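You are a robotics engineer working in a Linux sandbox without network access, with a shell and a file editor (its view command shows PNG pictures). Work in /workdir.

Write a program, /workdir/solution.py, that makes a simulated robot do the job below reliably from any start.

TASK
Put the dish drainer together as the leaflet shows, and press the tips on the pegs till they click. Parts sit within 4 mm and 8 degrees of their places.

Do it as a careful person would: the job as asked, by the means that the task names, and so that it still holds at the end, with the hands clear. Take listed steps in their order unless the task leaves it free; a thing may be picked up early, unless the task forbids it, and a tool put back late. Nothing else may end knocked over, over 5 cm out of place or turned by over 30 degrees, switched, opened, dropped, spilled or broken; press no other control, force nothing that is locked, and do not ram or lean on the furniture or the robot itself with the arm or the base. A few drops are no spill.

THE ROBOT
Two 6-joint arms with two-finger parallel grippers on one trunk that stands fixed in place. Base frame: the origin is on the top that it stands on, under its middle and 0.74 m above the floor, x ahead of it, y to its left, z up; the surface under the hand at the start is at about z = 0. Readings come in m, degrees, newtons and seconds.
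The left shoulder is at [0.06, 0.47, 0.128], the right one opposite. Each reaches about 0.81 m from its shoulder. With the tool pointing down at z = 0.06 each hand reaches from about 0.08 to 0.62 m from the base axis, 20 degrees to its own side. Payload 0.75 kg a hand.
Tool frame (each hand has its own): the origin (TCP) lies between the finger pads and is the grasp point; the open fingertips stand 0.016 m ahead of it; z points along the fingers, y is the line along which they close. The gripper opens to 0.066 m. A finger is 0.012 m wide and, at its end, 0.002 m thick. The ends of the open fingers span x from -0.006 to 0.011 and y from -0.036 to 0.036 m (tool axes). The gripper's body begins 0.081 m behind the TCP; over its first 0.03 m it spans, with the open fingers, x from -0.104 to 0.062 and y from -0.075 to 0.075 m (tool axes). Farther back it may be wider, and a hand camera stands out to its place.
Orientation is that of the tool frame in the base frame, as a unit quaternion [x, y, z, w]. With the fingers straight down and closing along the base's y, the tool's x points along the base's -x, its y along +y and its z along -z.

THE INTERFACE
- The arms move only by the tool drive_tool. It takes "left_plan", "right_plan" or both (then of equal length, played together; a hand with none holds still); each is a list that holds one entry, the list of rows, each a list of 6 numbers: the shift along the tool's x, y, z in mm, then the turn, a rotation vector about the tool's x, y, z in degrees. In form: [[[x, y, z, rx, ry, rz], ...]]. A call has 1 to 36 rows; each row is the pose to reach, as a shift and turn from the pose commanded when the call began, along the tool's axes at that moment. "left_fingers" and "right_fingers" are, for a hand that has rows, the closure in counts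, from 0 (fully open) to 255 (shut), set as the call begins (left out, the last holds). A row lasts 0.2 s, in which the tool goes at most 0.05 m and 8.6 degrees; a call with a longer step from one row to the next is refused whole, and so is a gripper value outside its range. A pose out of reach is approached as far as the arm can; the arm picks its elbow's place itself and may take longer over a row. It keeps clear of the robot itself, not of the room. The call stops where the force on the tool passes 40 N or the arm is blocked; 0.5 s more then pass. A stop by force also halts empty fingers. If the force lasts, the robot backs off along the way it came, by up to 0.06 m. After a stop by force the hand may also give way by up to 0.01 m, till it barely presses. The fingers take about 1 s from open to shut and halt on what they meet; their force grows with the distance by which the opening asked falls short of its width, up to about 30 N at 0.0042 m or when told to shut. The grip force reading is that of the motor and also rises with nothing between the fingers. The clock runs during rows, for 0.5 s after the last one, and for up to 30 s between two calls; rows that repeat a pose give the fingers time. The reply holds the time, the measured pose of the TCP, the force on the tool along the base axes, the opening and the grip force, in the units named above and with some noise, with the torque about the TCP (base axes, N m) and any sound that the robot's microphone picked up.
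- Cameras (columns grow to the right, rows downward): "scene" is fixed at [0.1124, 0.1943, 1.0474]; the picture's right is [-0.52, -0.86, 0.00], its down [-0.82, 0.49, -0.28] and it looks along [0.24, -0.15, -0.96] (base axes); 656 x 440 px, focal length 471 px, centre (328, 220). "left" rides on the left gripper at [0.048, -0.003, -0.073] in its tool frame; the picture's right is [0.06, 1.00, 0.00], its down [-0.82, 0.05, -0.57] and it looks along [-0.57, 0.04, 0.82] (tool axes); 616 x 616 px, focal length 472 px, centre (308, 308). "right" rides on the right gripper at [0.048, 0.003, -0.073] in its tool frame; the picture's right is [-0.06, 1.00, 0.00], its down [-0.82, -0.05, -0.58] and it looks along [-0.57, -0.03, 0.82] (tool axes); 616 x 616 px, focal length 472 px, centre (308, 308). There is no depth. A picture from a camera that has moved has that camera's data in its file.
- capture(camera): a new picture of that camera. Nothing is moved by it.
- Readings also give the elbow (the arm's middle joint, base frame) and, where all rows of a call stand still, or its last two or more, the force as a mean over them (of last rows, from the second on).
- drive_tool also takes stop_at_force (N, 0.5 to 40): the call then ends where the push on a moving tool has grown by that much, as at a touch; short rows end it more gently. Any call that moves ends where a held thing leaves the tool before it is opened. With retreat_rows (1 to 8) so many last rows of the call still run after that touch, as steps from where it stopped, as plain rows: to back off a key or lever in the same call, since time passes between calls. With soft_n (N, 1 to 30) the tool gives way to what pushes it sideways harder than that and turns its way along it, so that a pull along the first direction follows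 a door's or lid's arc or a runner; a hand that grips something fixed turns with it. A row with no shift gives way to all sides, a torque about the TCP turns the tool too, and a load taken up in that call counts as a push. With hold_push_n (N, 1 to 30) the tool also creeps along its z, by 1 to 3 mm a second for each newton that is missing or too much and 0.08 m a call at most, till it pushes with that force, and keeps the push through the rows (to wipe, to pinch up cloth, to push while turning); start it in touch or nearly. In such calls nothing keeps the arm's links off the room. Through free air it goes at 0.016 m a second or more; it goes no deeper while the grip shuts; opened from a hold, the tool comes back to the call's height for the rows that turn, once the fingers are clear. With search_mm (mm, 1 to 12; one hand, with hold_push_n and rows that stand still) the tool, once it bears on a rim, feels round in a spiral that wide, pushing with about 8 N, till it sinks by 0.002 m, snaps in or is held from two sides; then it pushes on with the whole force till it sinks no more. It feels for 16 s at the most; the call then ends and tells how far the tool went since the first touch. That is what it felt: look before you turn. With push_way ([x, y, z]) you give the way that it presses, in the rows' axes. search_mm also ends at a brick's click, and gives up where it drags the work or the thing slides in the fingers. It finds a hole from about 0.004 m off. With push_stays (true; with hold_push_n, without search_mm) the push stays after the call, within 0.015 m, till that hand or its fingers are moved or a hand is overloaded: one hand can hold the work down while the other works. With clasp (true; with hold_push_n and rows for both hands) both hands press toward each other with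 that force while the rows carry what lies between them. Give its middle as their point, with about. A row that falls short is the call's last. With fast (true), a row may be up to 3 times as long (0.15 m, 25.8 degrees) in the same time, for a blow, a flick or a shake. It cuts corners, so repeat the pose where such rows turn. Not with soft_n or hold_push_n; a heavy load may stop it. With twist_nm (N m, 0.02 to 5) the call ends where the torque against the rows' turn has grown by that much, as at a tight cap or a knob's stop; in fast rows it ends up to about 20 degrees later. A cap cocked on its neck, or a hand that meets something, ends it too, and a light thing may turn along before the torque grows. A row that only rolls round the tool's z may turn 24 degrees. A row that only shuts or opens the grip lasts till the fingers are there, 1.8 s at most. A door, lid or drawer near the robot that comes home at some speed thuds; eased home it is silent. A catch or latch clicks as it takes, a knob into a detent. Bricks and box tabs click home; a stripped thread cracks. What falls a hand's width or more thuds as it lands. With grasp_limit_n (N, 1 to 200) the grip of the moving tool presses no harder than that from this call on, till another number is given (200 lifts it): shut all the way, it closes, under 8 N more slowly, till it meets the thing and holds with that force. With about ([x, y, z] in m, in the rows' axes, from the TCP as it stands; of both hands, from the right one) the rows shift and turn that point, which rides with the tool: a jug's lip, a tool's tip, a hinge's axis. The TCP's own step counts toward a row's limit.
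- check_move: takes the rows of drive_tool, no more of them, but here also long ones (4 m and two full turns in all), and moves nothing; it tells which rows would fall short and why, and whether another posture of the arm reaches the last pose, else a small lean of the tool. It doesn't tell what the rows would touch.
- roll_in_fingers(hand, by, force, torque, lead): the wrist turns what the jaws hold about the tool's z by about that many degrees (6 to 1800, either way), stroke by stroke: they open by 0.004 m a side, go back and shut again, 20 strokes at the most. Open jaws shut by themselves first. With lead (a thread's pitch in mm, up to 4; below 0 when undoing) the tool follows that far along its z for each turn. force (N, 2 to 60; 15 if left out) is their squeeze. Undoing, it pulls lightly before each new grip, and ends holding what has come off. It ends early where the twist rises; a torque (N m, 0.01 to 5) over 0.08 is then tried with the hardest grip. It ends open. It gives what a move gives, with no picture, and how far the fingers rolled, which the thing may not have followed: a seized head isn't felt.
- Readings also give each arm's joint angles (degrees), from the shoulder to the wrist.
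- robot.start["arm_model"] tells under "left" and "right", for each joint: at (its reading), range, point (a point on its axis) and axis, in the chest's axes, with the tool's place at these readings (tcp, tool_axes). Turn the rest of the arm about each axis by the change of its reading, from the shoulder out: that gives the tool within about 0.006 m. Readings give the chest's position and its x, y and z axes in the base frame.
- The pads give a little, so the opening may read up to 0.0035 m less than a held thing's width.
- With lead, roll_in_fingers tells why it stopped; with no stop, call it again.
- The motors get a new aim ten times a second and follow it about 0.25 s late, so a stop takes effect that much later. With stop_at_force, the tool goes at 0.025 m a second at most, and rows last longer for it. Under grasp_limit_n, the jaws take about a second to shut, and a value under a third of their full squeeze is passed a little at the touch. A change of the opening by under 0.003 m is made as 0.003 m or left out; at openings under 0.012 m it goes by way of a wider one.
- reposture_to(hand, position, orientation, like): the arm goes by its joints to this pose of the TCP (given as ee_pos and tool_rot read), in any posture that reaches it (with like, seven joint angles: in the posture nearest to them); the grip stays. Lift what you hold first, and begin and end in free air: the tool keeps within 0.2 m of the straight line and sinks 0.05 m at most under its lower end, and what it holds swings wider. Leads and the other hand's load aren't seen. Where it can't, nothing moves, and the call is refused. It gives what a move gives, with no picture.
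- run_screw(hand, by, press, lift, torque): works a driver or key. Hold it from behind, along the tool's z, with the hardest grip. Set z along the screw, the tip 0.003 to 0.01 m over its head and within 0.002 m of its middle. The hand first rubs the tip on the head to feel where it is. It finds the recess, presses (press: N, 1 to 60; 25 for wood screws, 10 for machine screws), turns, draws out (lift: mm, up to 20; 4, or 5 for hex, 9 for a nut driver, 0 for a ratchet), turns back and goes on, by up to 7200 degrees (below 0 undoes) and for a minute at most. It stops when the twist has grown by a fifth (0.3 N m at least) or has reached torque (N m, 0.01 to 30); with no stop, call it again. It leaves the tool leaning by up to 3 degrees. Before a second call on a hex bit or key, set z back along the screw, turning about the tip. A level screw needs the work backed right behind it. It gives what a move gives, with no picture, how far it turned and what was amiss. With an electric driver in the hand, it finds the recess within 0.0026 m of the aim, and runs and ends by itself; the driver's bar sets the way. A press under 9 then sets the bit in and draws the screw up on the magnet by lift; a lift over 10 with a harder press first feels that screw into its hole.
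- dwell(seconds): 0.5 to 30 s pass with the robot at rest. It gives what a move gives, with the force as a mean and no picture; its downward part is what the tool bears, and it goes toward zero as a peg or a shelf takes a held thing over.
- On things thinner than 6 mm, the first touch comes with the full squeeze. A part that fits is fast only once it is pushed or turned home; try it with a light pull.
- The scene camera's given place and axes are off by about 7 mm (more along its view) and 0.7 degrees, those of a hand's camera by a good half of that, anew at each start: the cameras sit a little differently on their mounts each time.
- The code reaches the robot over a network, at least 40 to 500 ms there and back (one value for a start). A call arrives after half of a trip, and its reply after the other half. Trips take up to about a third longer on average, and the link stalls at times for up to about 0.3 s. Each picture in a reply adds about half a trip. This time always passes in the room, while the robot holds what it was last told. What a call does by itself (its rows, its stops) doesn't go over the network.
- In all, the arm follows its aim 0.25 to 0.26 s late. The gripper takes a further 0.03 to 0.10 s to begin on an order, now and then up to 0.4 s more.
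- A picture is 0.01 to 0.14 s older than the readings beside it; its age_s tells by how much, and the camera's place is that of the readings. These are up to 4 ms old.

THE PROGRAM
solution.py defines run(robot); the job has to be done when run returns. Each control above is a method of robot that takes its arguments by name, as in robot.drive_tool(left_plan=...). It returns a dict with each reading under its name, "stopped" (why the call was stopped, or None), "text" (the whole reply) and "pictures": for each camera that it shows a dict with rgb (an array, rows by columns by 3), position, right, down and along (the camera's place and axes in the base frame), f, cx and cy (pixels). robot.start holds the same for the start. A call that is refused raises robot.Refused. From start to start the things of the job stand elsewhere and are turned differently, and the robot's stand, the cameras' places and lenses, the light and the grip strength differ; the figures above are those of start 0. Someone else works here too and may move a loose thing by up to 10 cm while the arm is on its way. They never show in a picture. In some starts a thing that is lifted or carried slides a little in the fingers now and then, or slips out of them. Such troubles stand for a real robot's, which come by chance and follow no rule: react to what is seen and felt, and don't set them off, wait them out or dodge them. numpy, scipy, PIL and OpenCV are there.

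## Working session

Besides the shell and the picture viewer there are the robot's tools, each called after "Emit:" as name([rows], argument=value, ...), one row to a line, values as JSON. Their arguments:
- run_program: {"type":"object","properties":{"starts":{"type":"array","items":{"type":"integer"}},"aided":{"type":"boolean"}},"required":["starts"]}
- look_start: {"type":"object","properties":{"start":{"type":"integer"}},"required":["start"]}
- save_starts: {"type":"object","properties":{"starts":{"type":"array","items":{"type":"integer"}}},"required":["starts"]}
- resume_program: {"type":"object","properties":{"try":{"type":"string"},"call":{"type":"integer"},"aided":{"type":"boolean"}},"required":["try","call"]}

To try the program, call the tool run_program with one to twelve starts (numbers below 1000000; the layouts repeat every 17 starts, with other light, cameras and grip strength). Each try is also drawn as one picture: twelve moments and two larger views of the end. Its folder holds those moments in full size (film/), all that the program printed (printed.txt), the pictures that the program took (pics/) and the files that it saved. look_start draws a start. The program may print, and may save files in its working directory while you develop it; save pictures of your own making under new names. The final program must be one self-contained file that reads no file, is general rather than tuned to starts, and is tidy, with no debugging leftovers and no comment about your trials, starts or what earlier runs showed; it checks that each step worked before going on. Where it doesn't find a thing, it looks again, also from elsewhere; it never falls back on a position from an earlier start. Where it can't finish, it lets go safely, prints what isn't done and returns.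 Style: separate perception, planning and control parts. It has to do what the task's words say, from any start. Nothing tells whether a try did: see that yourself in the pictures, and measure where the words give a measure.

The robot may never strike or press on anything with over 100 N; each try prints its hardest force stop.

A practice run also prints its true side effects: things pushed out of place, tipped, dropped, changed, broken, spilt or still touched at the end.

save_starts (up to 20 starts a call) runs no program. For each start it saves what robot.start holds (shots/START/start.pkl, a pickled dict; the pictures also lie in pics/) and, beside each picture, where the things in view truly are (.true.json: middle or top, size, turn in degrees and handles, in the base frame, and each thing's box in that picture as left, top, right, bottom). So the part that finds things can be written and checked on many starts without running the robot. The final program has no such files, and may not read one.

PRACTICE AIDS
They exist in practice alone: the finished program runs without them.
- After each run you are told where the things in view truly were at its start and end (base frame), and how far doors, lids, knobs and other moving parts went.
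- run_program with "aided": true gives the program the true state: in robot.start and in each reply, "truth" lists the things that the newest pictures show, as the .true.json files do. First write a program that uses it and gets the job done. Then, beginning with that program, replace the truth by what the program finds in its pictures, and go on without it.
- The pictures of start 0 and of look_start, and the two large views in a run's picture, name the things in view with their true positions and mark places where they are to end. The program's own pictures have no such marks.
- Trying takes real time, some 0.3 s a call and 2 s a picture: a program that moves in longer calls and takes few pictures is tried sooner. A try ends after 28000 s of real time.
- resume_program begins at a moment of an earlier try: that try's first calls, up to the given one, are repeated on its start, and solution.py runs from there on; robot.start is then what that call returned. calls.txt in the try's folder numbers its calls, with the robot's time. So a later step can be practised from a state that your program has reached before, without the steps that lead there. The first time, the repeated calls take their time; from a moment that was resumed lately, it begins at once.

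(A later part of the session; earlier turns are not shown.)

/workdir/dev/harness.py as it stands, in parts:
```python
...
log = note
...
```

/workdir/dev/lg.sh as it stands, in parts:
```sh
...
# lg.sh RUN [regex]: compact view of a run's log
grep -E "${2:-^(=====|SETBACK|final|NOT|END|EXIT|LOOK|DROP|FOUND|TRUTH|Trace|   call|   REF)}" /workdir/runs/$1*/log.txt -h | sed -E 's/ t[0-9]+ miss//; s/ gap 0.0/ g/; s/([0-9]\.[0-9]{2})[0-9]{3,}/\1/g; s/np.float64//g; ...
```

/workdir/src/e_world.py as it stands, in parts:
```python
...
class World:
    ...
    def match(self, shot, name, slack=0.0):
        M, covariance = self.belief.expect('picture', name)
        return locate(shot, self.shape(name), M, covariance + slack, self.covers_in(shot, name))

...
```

```bash
cd /workdir; grep -vE '^     (search)' runs/036_start54/log.txt | sed -n '/===== tip 2/,/pic 118/p' | sed -E 's/ t[0-9]+ miss//; s/([0-9]\.[0-9]{2})[0-9]{3,}/\1/g; s/  +/ /g' | grep -vE "pic.*(scene|base)" | cut -c1-140 | head -34; cd dev; python see.py 036_start54 114 116 118 122 124 126 -n -c tip -w 300 -cols 6
```

```text
===== tip 2 right to peg 1 pitch 0 cost 2.8
 pic 111 right tip score 0.60 seen 422 share 1.00 strain 0.2 [-0.41 -0.28 -0.15] [ 0.02 -0. -0. ]
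 at c340 [ 0.53 -0.01 0.12] [ 0.2 -0.2 0.1] F [1.3, 0.3, 3.3] gap 0.038
 closed c341 [ 0.54 -1.42 -0.86] [-0.1 -0.1 0.5] F [0.2, -1.0, 4.1] gap 0.017
 pic 112 left peg score 0.51 seen 288 share 0.87 strain 1.9 [-0.13 -0.01 -0.01] [-0.39 -0.43 -0.01]
 pic 112 left tip score 0.52 seen 113 share 0.70 strain 1.6 [-0.47 -0.76 -1.34] [-0.28 -1.2 -0.01]
 pic 113 right peg score 0.72 seen 273 share 0.45 strain 4.1 [-1.59 -0.83 0. ] [-0.14 0.26 -0.06]
 pic 113 right tip score 0.61 seen 270 share 0.58 strain 0.8 [ 0.2 0.01 -0.55] [ 0.56 1.66 -0. ]
 rel sd [0.77 0.29 0.65] {'base': [0.53, None], 'peg 1': [0.50, 0.71], 'tip 2': [0.52, 0.61]}
 pic 114 left peg score 0.52 seen 272 share 0.81 strain 1.2 [-0.17 -0.03 -0.04] [-0.48 0.37 -0. ]
 pic 114 left tip score 0.54 seen 128 share 0.77 strain 0.9 [-0.02 -0.16 -0.45] [ 0.34 -0.89 -0.01]
 pic 115 right peg score 0.53 seen 360 share 0.57 strain 5.8 [-0.03 1.32 -0.17] [ 0.36 -0.17 -0.01]
 pic 115 right tip score 0.54 seen 262 share 0.57 strain 11.2 [0.95 0.28 0.72] [-0.47 0.28 -0.01]
 rel sd [0.34 0.18 0.62] {'base': [0.54, None], 'peg 1': [0.52, 0.52], 'tip 2': [0.54, 0.53]}
 over c358 [0.55 0.02 3.11] [ 0.2 -0.3 -0. ] F [10.2, 14.6, 2.3] gap 0.0187
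 tap c359 [-0.42 0.56 -2.27] [0.2 0.2 0. ] F [-2.9, -5.3, 2.7] gap 0.0187
 press 4 c360 [-0.52 0.47 7.63] [0.2 0.2 0. ] F [-2.8, -5.1, 2.1] gap 0.0187
 press 8 c361 [-0.64 0.23 7.54] [0.1 0.2 0. ] F [-0.7, -1.1, 8.1] gap 0.0187
 press 12 c362 [ 0.73 -0.14 6.03] [-0. -0.2 0. ] F [2.3, 4.4, 13.6] gap 0.0187
 press 16 c363 [ 0.1 -0.82 3.17] [-0.3 0.1 0. ] F [0.7, 0.8, 17.4] gap 0.0187
 press 20 c364 [0.5 1.29 1.11] [ 0.3 -0.1 0. ] F [4.6, 7.6, 22.2] gap 0.0185
 press 24 c365 [0.4 1.49 0.81] [ 0.3 -0.1 0. ] F [4.5, 6.7, 28.0] gap 0.0185
 eased c366 [0.64 1.07 1.41] [ 0.2 -0.2 0. ] F [0.4, 0.6, 0.7] gap 0.0185
 pic 116 left peg score 0.82 seen 140 share 0.42 strain 3.0 [-0.12 0.09 0.01] [0.53 0.83 0. ]
 pic 116 left tip score 0.33 seen 117 share 0.72 strain 1.8 [-1.15 -0.8 -0.62] [-0.01 0.05 -0.02]
 pic 116 left tip score 0.42 seen 105 share 0.67 strain 0.2 [-0.65 -1.04 -1.17] [-0.23 -0.9 -0. ]
 pic 117 right peg score 0.90 seen 183 share 0.30 strain 4.8 [-0.63 -1.22 0.11] [ 0.17 -0.21 -0.03]
 pic 117 right tip score 0.26 seen 280 share 0.60 strain 9.6 [-1.47 0.02 -0.6 ] [-0.48 0.02 0.01]
 pic 117 right tip score 0.38 seen 268 share 0.65 strain 5.9 [ 5.79 -2.38 -6.52] [ -6.66 -10.18 0.05]
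```

View /workdir/v/a.png

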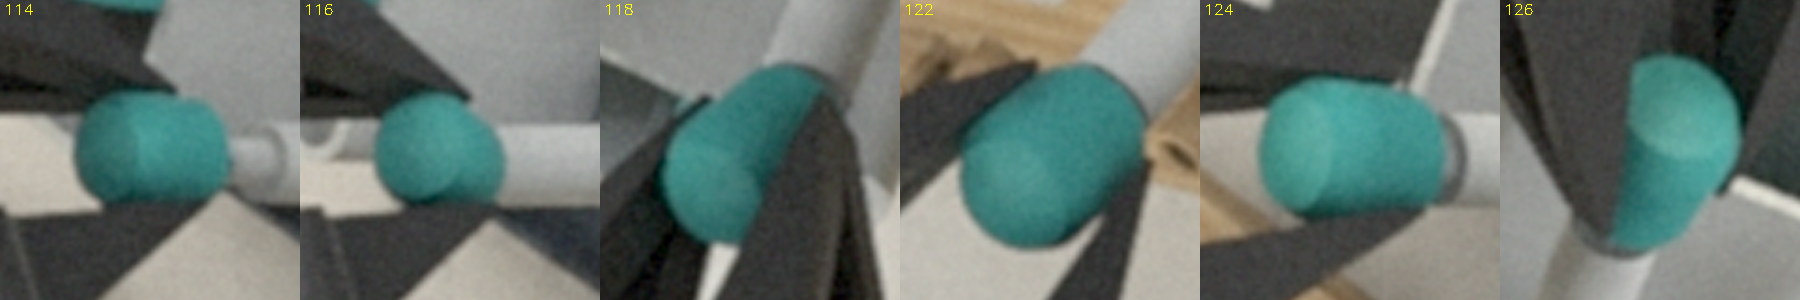

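```bash
cd /workdir/dev; cat > tq.py <<'E'
import sys,re,glob,numpy as np
rows=[]
for f in sorted(sum([glob.glob(f'/workdir/runs/{r}*/log.txt') for r in sys.argv[1:]],[])):
    cur=None; prod=False; snap=False
    for l in open(f):
        if l.startswith('====='): pitch=l.split('pitch')[1].split()[0]; prod=False
        if l.startswith('  prod'): prod=True
        if l.startswith('  tap'): cur=[]; snap=False
        if 'heard: snap' in l: snap=True
        m=re.match(r'  press (\d+) c\d+ t\d+ miss \[([^\]]*)\]',l)
        if m and not prod and cur is not None: cur.append(np.array(m.group(2).split(),float))
        if l.startswith('  eased') and not prod and cur: rows.append((f.split('/')[-2].replace('start',''),pitch,np.array(cur),snap)); cur=None
ok=[r for r in rows if r[3]]
print(len(rows),len(ok))
for k in range(4):
    h=np.array([r[2][k,2] for r in ok if len(r[2])>k+1 or (len(r[2])>k and k<1)]); d=np.array([r[2][0,2]-r[2][k,2] for r in ok if len(r[2])>k+1])
    print(4*k+4,len(h),'h',np.percentile(h,[0,5,50,95,100]).round(1),'progress',np.percentile(d,[0,2,5,10,50,95]).round(1))
for r in rows:
    if not r[3] or (len(r[2])>2 and r[2][0,2]-r[2][2,2]<2.4): print(r[0],r[1],r[2][:,2].round(1),r[3])
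E
python tq.py 021 022 023 024 025 026 027 028 029 032 035 036
```

```text
Traceback (most recent call last):
  File "/workdir/dev/tq.py", line 6, in <module>
    if l.startswith('====='): pitch=l.split('pitch')[1].split()[0]; prod=False
                                    ~~~~~~~~~~~~~~~~^^^
IndexError: list index out of range
```

```bash
cd /workdir; ls; wc -l src/*.py; cat build.sh; ls tries 2>/dev/null | tail -5
```

```text
__pycache__
build.sh
dev
old
pics
runs
shots
solution.py
src
start0
v
   116 src/a1_geometry.py
    70 src/a2_linkage.py
   343 src/b_shapes.py
   242 src/c_vision.py
   100 src/d_belief.py
   296 src/e_world.py
   144 src/f_search.py
   182 src/g_planner.py
   218 src/h_grasps.py
   159 src/i_arm.py
   275 src/j_scout.py
   342 src/k_handle.py
   118 src/l_job.py
  2605 total
#!/bin/bash
# build.sh [extra dev files]: concatenates src into solution.py
cd /workdir; cat src/*.py "$@" > solution.py; python -m py_compile solution.py && wc -l solution.py
```

```bash
cd /workdir; cat src/k_handle.py
```

```text
# ======================================================================================
# Control 3: taking a part, and fitting it into its seat.
# ======================================================================================

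GRIP_PUSH, FULL_PUSH = 24, 40  # newtons on a tip that is held, and on one that is pressed from above
WELL_ON = 0.005  # a tip that stands higher than this over its seat is only perched on its stud


class Errand:
    """One part's way through one hand."""

    def __init__(self, crew, plan):
        self.crew, self.world, self.belief = crew, crew.world, crew.world.belief
        self.name, self.grasp, self.turned, self.seat = plan.name, plan.grasp, plan.turned, plan.seat
        self.side, self.arm, self.kind = plan.side, crew.arms[plan.side], crew.world.kinds[plan.name]
        self.earlier_clicks, self.prodded = self.world.clicks, None

    @property
    def is_loaded(self):
        return self.world.load(self.side) == self.name

    @property
    def snaps(self):
        return self.kind == 'tip' and self.seat.parent is not None

    @property
    def has_clicked(self):
        return self.snaps and self.world.clicks > self.earlier_clicks

    @property
    def has_arrived(self):
        if self.seat.parent is None or self.belief.parent[self.name] != self.seat.parent:
            return False
        return self.has_clicked or self.seat.holds(self.world, self.name, (WELL_ON + MM, 10) if self.snaps else TOLERANCE)

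    def run(self):
        if not self.has_arrived:
            if not self.is_loaded:
                self.take()
            self.carry()
            if not self.seat.aloft:
                self.put()
        if self.snaps:
            self.press_home()

    def check_grip(self):
        if self.arm.gap < EMPTY_GAP:
            raise Failed(f'the {self.name} has left the fingers')

    def withdraw(self):
        """After a setback: gets clear of what is near, with the part if it is still held."""
        arm, self.prodded = self.arm, None
        arm.planner.mishaps.append(arm.joints)
        if self.is_loaded and self.has_clicked:
            self.release()
        elif self.is_loaded:
            arm.retreat(lambda share: raised(arm.tool, share * (self.seat.depth + HOVER)))
        else:
            if EMPTY_GAP < arm.gap < self.grasp.ajar:
                arm.set_gap(self.grasp.ajar)
            arm.retreat(lambda share: arm.tool @ pose((0, 0, -share * BACK_OFF)))

    # Taking

    def grasp_pose(self, back=0.0):
        return self.world.pose(self.name) @ self.turned @ self.grasp.tool @ pose((0, 0, -back))

    def take(self):
        """Takes the part from where it stands or lies, or from the other hand."""
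        arm, world, name = self.arm, self.world, self.name
        giver, origin = world.holder(name), present_seat(world, name)
        if giver:
            world.claims[giver] = [self.belief.joints(giver)]
        self.approach(origin.depth)
        world.haunts[name] = world.haunts.get(name, [(origin.parent, origin.local)])[:1] + [(self.seat.parent, self.seat.local)]
        self.reach(lies_flat=not giver and lean_of(world.pose(name)) > 45)
        arm.set_gap(0)
        show('closed', arm, self.grasp_pose())  # dev
        if not max(EMPTY_GAP, self.grasp.width - 7 * MM) < arm.gap < self.grasp.width + 6 * MM:
            raise Missing(name)
        self.belief.attach(name, self.side, self.turned)
        self.belief.loosen(name, world.slack(name) / 6)
        if giver:
            self.crew.arms[giver].unclasp()
            self.crew.arms[giver].back_off()
            self.crew.drop_claims()
        else:
            arm.slide(raised(arm.tool, origin.depth + HOVER), 0.008)
        self.check_grip()

    def approach(self, depth):
        """Goes before the part and looks at it once more."""
        arm, world, planned = self.arm, self.world, self.grasp_pose()
        self.crew.claim(self.side, stations(planned, depth)[::3])
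        arm.set_gap(self.grasp.wide)
        if not self.crew.go(self.side, [arm.linkage.solve(self.grasp_pose(BACK_OFF))]):
            raise Failed(f'there is no free way to the {self.name}')
        root = world.chain(self.name)[0]
        self.belief.loosen(root, world.slack(root) / 4)
        if not world.see_chain(self.crew.look(self.side), self.name):
            raise Missing(self.name)
        if not is_near(self.grasp_pose(), planned, 0.015, 10):
            raise Failed(f'the {self.name} has been shifted')

    def reach(self, lies_flat):
        """Brings the open fingers round the part; for one that lies flat, down to what it lies on."""
        arm, goal = self.arm, raised(self.grasp_pose(), 0.002 * lies_flat)
        arm.slide(self.grasp_pose(0.028), 0.012)
        arm.settle(self.grasp_pose(0.028), 0.002)
        arm.slide(goal, 0.008)
        show('at', arm, goal)  # dev
        if np.linalg.norm(arm.miss(goal)) > 0.007:
            raise Failed(f'the fingers met something on their way to the {self.name}')
        arm.settle(goal, 0.0015, tries=2)
        if lies_flat:
            arm.slide(raised(goal, -0.003), 0.002, touching=True)

    # Fitting

    @property
    def in_hand(self):
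        """The part's pose in the tool: as it is held, or as it stands under the fingertips that press it."""
        return self.belief.local[self.name] if self.prodded is None else self.prodded

    @property
    def foot(self):
        return self.in_hand[:3, 3]

    def over_seat(self, height, aside=(0, 0)):
        """The tool's pose that has the part's foot this high over its seat."""
        return pose((*aside, height)) @ self.seat.pose(self.world) @ self.turned @ inverse(self.in_hand)

    @property
    def height(self):
        return self.arm.miss(self.over_seat(0), self.foot)[2]

    def carry(self):
        """Brings the part over its seat, and measures it there. It may have slid on the way."""
        for _ in range(4):
            cost, self.turned, _ = Hold(self.arm.planner, self.name).at(self.seat).best(0)
            if not np.isfinite(cost):
                raise Failed(f"the {self.name} can't be seated as it lies in the fingers")
            hover = self.over_seat(self.seat.depth + HOVER)
            self.crew.claim(self.side, stations(self.over_seat(0), self.seat.depth)[::3])
            if not self.crew.go(self.side, [self.arm.linkage.solve(hover)]):
                raise Failed(f'there is no free way for the {self.name}')
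            if self.measure(camera_moves=True):
                return
        raise Failed(f'the {self.name} keeps sliding in the fingers')

    def put(self):
        if self.seat.parent is None:
            self.lower()
        elif self.snaps:
            self.start_on_stud()
        else:
            self.enter()
            self.lower()
            self.check_foot()
            if self.kind == 'tall hoop':
                self.stand_upright()
        self.release()

    def measure(self, camera_moves):
        """Measures the part against its seat: with the other hand's camera from the side, and with its own.

        True if the tool can seat it much as planned."""
        self.check_grip()
        world, watcher, planned = self.world, other(self.side), self.over_seat(0)
        scores = {name: [] for name in world.chain(self.seat.parent) + [self.name]}
        for name in scores:
            self.belief.loosen(name, world.slack(name) / (9 if self.belief.parent[name] else 16))
        for count, camera in enumerate((watcher, self.side) * 2):
            doubt = self.belief.expect(self.seat.parent, self.name)[1]
            if count > 1 and np.diag(doubt)[:3].max() < (0.8 * MM) ** 2:
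                break
            if camera == watcher and (camera_moves or count > 1):
                shot = self.crew.view(watcher, self.name, doubt, elevations=(20, 55))
            else:
                shot = self.crew.look(camera)
            for name in scores if shot is not None else ():
                scores[name].append(world.see(shot, name))
        note('  rel sd', np.sqrt(np.diag(self.belief.expect(self.seat.parent, self.name)[1]))[:3] * 1000, scores)  # dev
        self.check_grip()
        for name, seen in scores.items():
            if self.seat.parent and not any(seen) and (0.0 in seen or name == self.name):
                raise Missing(name)
        return is_near(self.over_seat(0), planned, 0.012, 7)

    def line_up(self, attempt, tolerance):
        """Hovers just over the seat's mouth. After a miss, it measures anew."""
        if attempt or self.snaps:
            self.arm.slide(self.over_seat(self.seat.depth + 0.008), 0.006)
            if not self.measure(camera_moves=attempt % 3 == 2):
                self.arm.slide(raised(self.arm.tool, HOVER))
                self.carry()
        hover = self.over_seat(self.seat.depth + 0.003)
        self.arm.slide(hover, 0.004)
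        self.arm.settle(hover, tolerance, self.foot)
        self.check_grip()
        show('over', self.arm, self.over_seat(self.seat.depth), self.foot)  # dev
        if np.linalg.norm(self.arm.miss(hover, self.foot)) > 0.006:
            raise Failed(f"the {self.name} can't be brought over its seat")

    def enter(self):
        """Lowers the part lightly until it is felt to be in its seat's mouth."""
        rim = self.seat.depth
        for attempt in range(6):
            self.line_up(attempt, 0.0009)
            self.arm.slide(self.over_seat(rim - 0.007), 0.0025, touching=True)
            show('tap', self.arm, self.over_seat(rim), self.foot)  # dev
            if self.height > rim - 0.0038:
                self.wiggle(rim - 0.006)
            if self.height < rim - 0.0038:
                return
        raise Failed(f"the {self.name} doesn't go into its seat")

    def wiggle(self, height):
        ring = [0.0015 * np.array([np.cos(a), np.sin(a)]) for a in np.linspace(0, 2 * np.pi, 8)]
        tools = [self.over_seat(height, aside) for aside in ring + [(0, 0)]]
        self.arm.follow(list(self.arm.linkage.solve(np.array(tools))), touching=True)
        show('wiggle', self.arm, self.over_seat(0), self.foot)  # dev

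    def lower(self):
        """Goes on down in short steps, as far as the part follows."""
        while self.height > 0.0015:
            before = self.height
            target = max(before - 0.02, -0.003)
            self.arm.slide(self.over_seat(target), 0.005, touching=True)
            show('down', self.arm, self.over_seat(0), self.foot)  # dev
            if self.seat.parent and self.height > max(target + 0.005, 0.002):
                self.wiggle(max(self.height - 0.008, -0.004))
            if self.height > before - 0.001:
                break
        if self.seat.parent and self.height > 0.005:
            raise Failed(f'the {self.name} sticks on its way into its seat')

    def check_foot(self):
        """A part that has swung in the fingers may have gone down beside its seat."""
        self.measure(camera_moves=False)
        miss = self.arm.miss(self.over_seat(0), self.foot)
        doubt = np.sqrt(np.diag(self.belief.expect(self.seat.parent, self.name)[1])[:2].max())
        show('foot', self.arm, self.over_seat(0), self.foot)  # dev
        if np.linalg.norm(miss[:2]) > 0.006 + 1.5 * doubt:
            raise Failed(f'the {self.name} has gone down beside its seat')

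    def stand_upright(self):
        """A tall hoop has play in its sockets, and topples as far as that goes unless it is let go upright."""
        self.arm.settle(self.over_seat(0.001), 0.001, tries=3, touching=True)
        show('upright', self.arm, self.over_seat(0))  # dev

    def release(self):
        self.check_grip()
        self.world.set_down(self.name, self.seat.parent, self.seat.local @ self.turned)
        self.arm.unclasp()
        if self.seat.parent:
            self.wipe_off()
        self.arm.back_off()

    def wipe_off(self):
        """A part may cling to an open finger and be lifted out again, a tip with its peg. A stroke onward frees it."""
        arm, world, start = self.arm, self.world, self.arm.tool
        if not self.snaps:
            return arm.slide(start @ pose((0, 0, 0.005)), 0.003, touching=True)
        for depth in (0.008, 0.012, 0.016):
            arm.slide(raised(start, -depth), 0.005, touching=True)
            show('wiped', arm, start)  # dev
            arm.slide(raised(start, 0.006), 0.005, touching=True)
            if not self.has_clicked or world.see_chain(self.crew.look(self.side), self.name, GOOD_SCORE - 0.1) != 0:
                return

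    # Pressing a tip home: in the grip, and if that isn't enough, from above

    def press_home(self):
        for _ in range(3):
            if not self.has_clicked:
                self.look_at_tip()
                self.press_from_above()
        if not self.has_clicked:
            raise Failed(f"the {self.name} doesn't click")
        self.world.set_down(self.name, self.seat.parent, self.seat.local)

    def start_on_stud(self):
        """Presses the tip till it clicks or is well on. One that catches on the stud is lifted and set anew."""
        rim = self.seat.depth
        for attempt in range(12):
            self.line_up(attempt, 0.0006)
            self.arm.slide(self.over_seat(rim - 0.002), 0.0017, touching=True)
            show('tap', self.arm, self.over_seat(rim), self.foot)  # dev
            if self.press(GRIP_PUSH) or self.arm.gap < self.grasp.width - 4.5 * MM:
                return
            if -0.012 < self.height < rim - 0.002:
                self.measure(camera_moves=False)
                show('seen', self.arm, self.over_seat(0), self.foot)  # dev
                if self.height < WELL_ON and np.linalg.norm(self.arm.miss(self.over_seat(0), self.foot)[:2]) < 0.004:
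                    return
            self.arm.slide(raised(self.arm.tool, rim + 0.003 - self.height), 0.004, touching=True)
        raise Failed(f"the {self.name} doesn't go onto its peg")

    def look_at_tip(self):
        world = self.world
        self.belief.loosen(self.seat.parent, world.slack(self.seat.parent) / 2)
        self.belief.loosen(self.name, spread((0.5, 0.5, 4), 6 * freedom('tip')))
        if not any([world.see_chain(self.crew.look(side), self.name) for side in SIDES]):
            raise Missing(self.name)
        if not self.has_arrived:
            raise Failed(f'the {self.name} is only perched on its peg')

    def press_from_above(self):
        """Presses on the tip's top with the shut fingertips, the tool leaning as it did to hold it."""
        arm, held = self.arm, inverse(self.grasp.tool)
        up, high = held[:3, 2], max(self.belief.local[self.name][2, 3] - self.seat.local[2, 3], 0.003)
        touch = np.array([PAD_X - 4.5 * MM * np.clip(up[0] / 0.15, -1, 1), 0, FINGERTIP_Z])
        self.prodded = pose(touch - TIP_HEIGHT * MM * up, held[:3, :3])
        arm.set_gap(0)
        arm.slide(self.over_seat(high + 0.012))
        arm.settle(self.over_seat(high + 0.006), 0.001, self.foot)
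        arm.slide(self.over_seat(high - 0.001), 0.002, touching=True)
        show('prod %.1f' % (high * 1000), arm, self.over_seat(0), self.foot)  # dev
        self.press(FULL_PUSH)
        arm.slide(raised(arm.tool, 0.008), 0.004, touching=True)
        arm.slide(arm.tool @ pose((0, 0, -0.025)))
        arm.set_gap(self.grasp.wide)

    def press(self, most):
        """Pushes straight down, harder and harder while the tip goes on. True at the click."""
        arm, drift, heights = self.arm, np.zeros(2), []
        for force in range(4, most + 1, 4):
            arm.push(self.over_seat(self.height, -drift), -force * UP)
            show('press %d' % force, arm, self.over_seat(0), self.foot)  # dev
            miss = arm.miss(self.over_seat(0), self.foot)
            heights.append(miss[2])
            caught = force >= 12 and miss[2] > np.clip(heights[0] - 0.0015, WELL_ON - MM, self.seat.depth - 0.002)
            astray = miss[2] < -0.007 or np.linalg.norm(miss[:2]) > 0.007
            if self.has_clicked or caught or astray or arm.force > 34:
                break
            drift += 0.5 * miss[:2]
        arm.follow([arm.joints], touching=True)
        show('eased', arm, self.over_seat(0), self.foot)  # dev
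        return self.has_clicked
```

```bash
cd /workdir; cat src/l_job.py
```

```text
# ======================================================================================
# The job: the leaflet's steps in their order, each checked before the next.
# ======================================================================================

def on_base(x, y, rim):
    return Seat('base', pose(np.array([x, y, FLOOR_Z]) * MM), (rim - FLOOR_Z) * MM)


def leaflet_steps(world):
    """(kind, seat) for each part. Of the pegs' seats, those far from their holder come first."""
    pegs = sorted((on_base(x, y, SOCKET_Z) for x, y in PEG_SOCKETS),
                  key=lambda seat: -np.linalg.norm((seat.pose(world) - world.pose('peg holder'))[:3, 3]))
    return [*zip(['tall hoop'] * 2 + ['low hoop'] * 2, [on_base(x, 0, SOCKET_Z) for x in HOOP_SOCKETS]),
            ('cup', on_base(*CUP_FRAME, FRAME_Z)),
            ('divider', Seat('cup', pose((0, 0, 3 * MM)), DEPTHS['cup'] * MM)),
            *[('peg', seat) for seat in pegs],
            *[('tip', Seat(peg, pose((0, 0, 108 * MM)), DEPTHS['peg'] * MM)) for peg in world.of_kind('peg')]]


class Job:
    """fitted: for each part that is in, the number of its step. errand: the latest transfer of the part under way."""

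    def __init__(self, robot):
        self.world = World(robot)
        self.crew = Crew(robot, self.world)
        self.scout = Scout(self.crew)
        self.planners = [arm.planner for arm in self.crew.arms.values()]
        self.fitted, self.errand = {}, None

    def do(self):
        if 'low hoop' not in self.world.kinds.values():  # dev
            self.insist(3, self.scout.survey)
        steps = leaflet_steps(self.world)
        for _ in range(3):
            for number, (kind, seat) in enumerate(steps):
                if number not in self.fitted.values():
                    checkpoint(self)  # dev
                    self.insist(10, self.advance, kind, seat)
                    self.fitted[self.errand.name], self.errand = number, None
                    for planner in self.planners:
                        planner.mishaps.clear()
            self.insist(3, self.audit)
            if len(self.fitted) == len(steps):
                return
        raise Failed("some parts don't stay in their seats")

    def insist(self, tries, work, *arguments):
        """Repeats a piece of work until it says that it is done, recovering from each setback."""
        trouble = None
        for _ in range(tries):
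            try:
                if trouble:
                    self.recover(trouble)
                trouble = None
                if work(*arguments):
                    return
            except Failed as failure:
                trouble = failure
                print(f'Setback: {trouble}.')
                note('SETBACK', ROB[0].n, trouble)  # dev
            finally:
                self.crew.drop_claims()
        raise trouble or Failed("a part doesn't come to sit in its seat")

    def recover(self, trouble):
        """Gets the hand clear, and what is known up to date."""
        self.crew.feel()
        if self.errand:
            self.errand.withdraw()
        if trouble.suspect:
            self.scout.trace(trouble.suspect)

    def advance(self, kind, seat):
        """One transfer toward filling a seat. True if a part then sits in it."""
        self.scout.review()
        if not (self.errand and self.errand.has_arrived):
            names = [self.errand.name] if self.errand else [name for name in self.world.of_kind(kind)
                                                            if name not in self.fitted]
            plan = plan_transfer(self.planners, names, seat)
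            if plan is None:
                raise Failed(f'no hand can bring the {kind} to its place', names[0])
            note('=====', plan.name, plan.side, 'to', plan.seat.parent or ('aloft' if plan.seat.aloft else 'table'), 'pitch %.0f cost %.1f' % (180 - lean_of(plan.grasp.tool), plan.cost))  # dev
            self.errand = Errand(self.crew, plan)
        self.errand.run()
        return self.errand.seat is seat and (self.errand.has_clicked or self.scout.inspect(self.errand.name, seat))

    def audit(self):
        """Looks over the whole drainer once more. A tip that has clicked stays on its peg."""
        for name in self.scout.absent([name for name in self.fitted if self.world.kinds[name] != 'tip']):
            del self.fitted[name]
            self.world.lose(name)
        return True

    def put_away(self):
        """Sets down what a hand still holds, and parks the arms."""
        for side, arm in self.crew.arms.items():
            if self.world.load(side):
                self.errand = Errand(self.crew, plan_setting_down(arm.planner))
                self.errand.run()
                self.crew.drop_claims()
        for side in SIDES:
            self.crew.park(side)
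        return True

    def undone(self):
        return [name for name, kind in self.world.kinds.items() if kind in GRASPS and name not in self.fitted]


def run(robot):
    job = Job(robot)
    for work in (job.do, lambda: job.insist(3, job.put_away)):
        try:
            work()
        except Failed as trouble:
            print(f'Given up: {trouble}.')
    print(f"Not fitted: {', '.join(job.undone())}." if job.undone() else 'The drainer is put together.')
```

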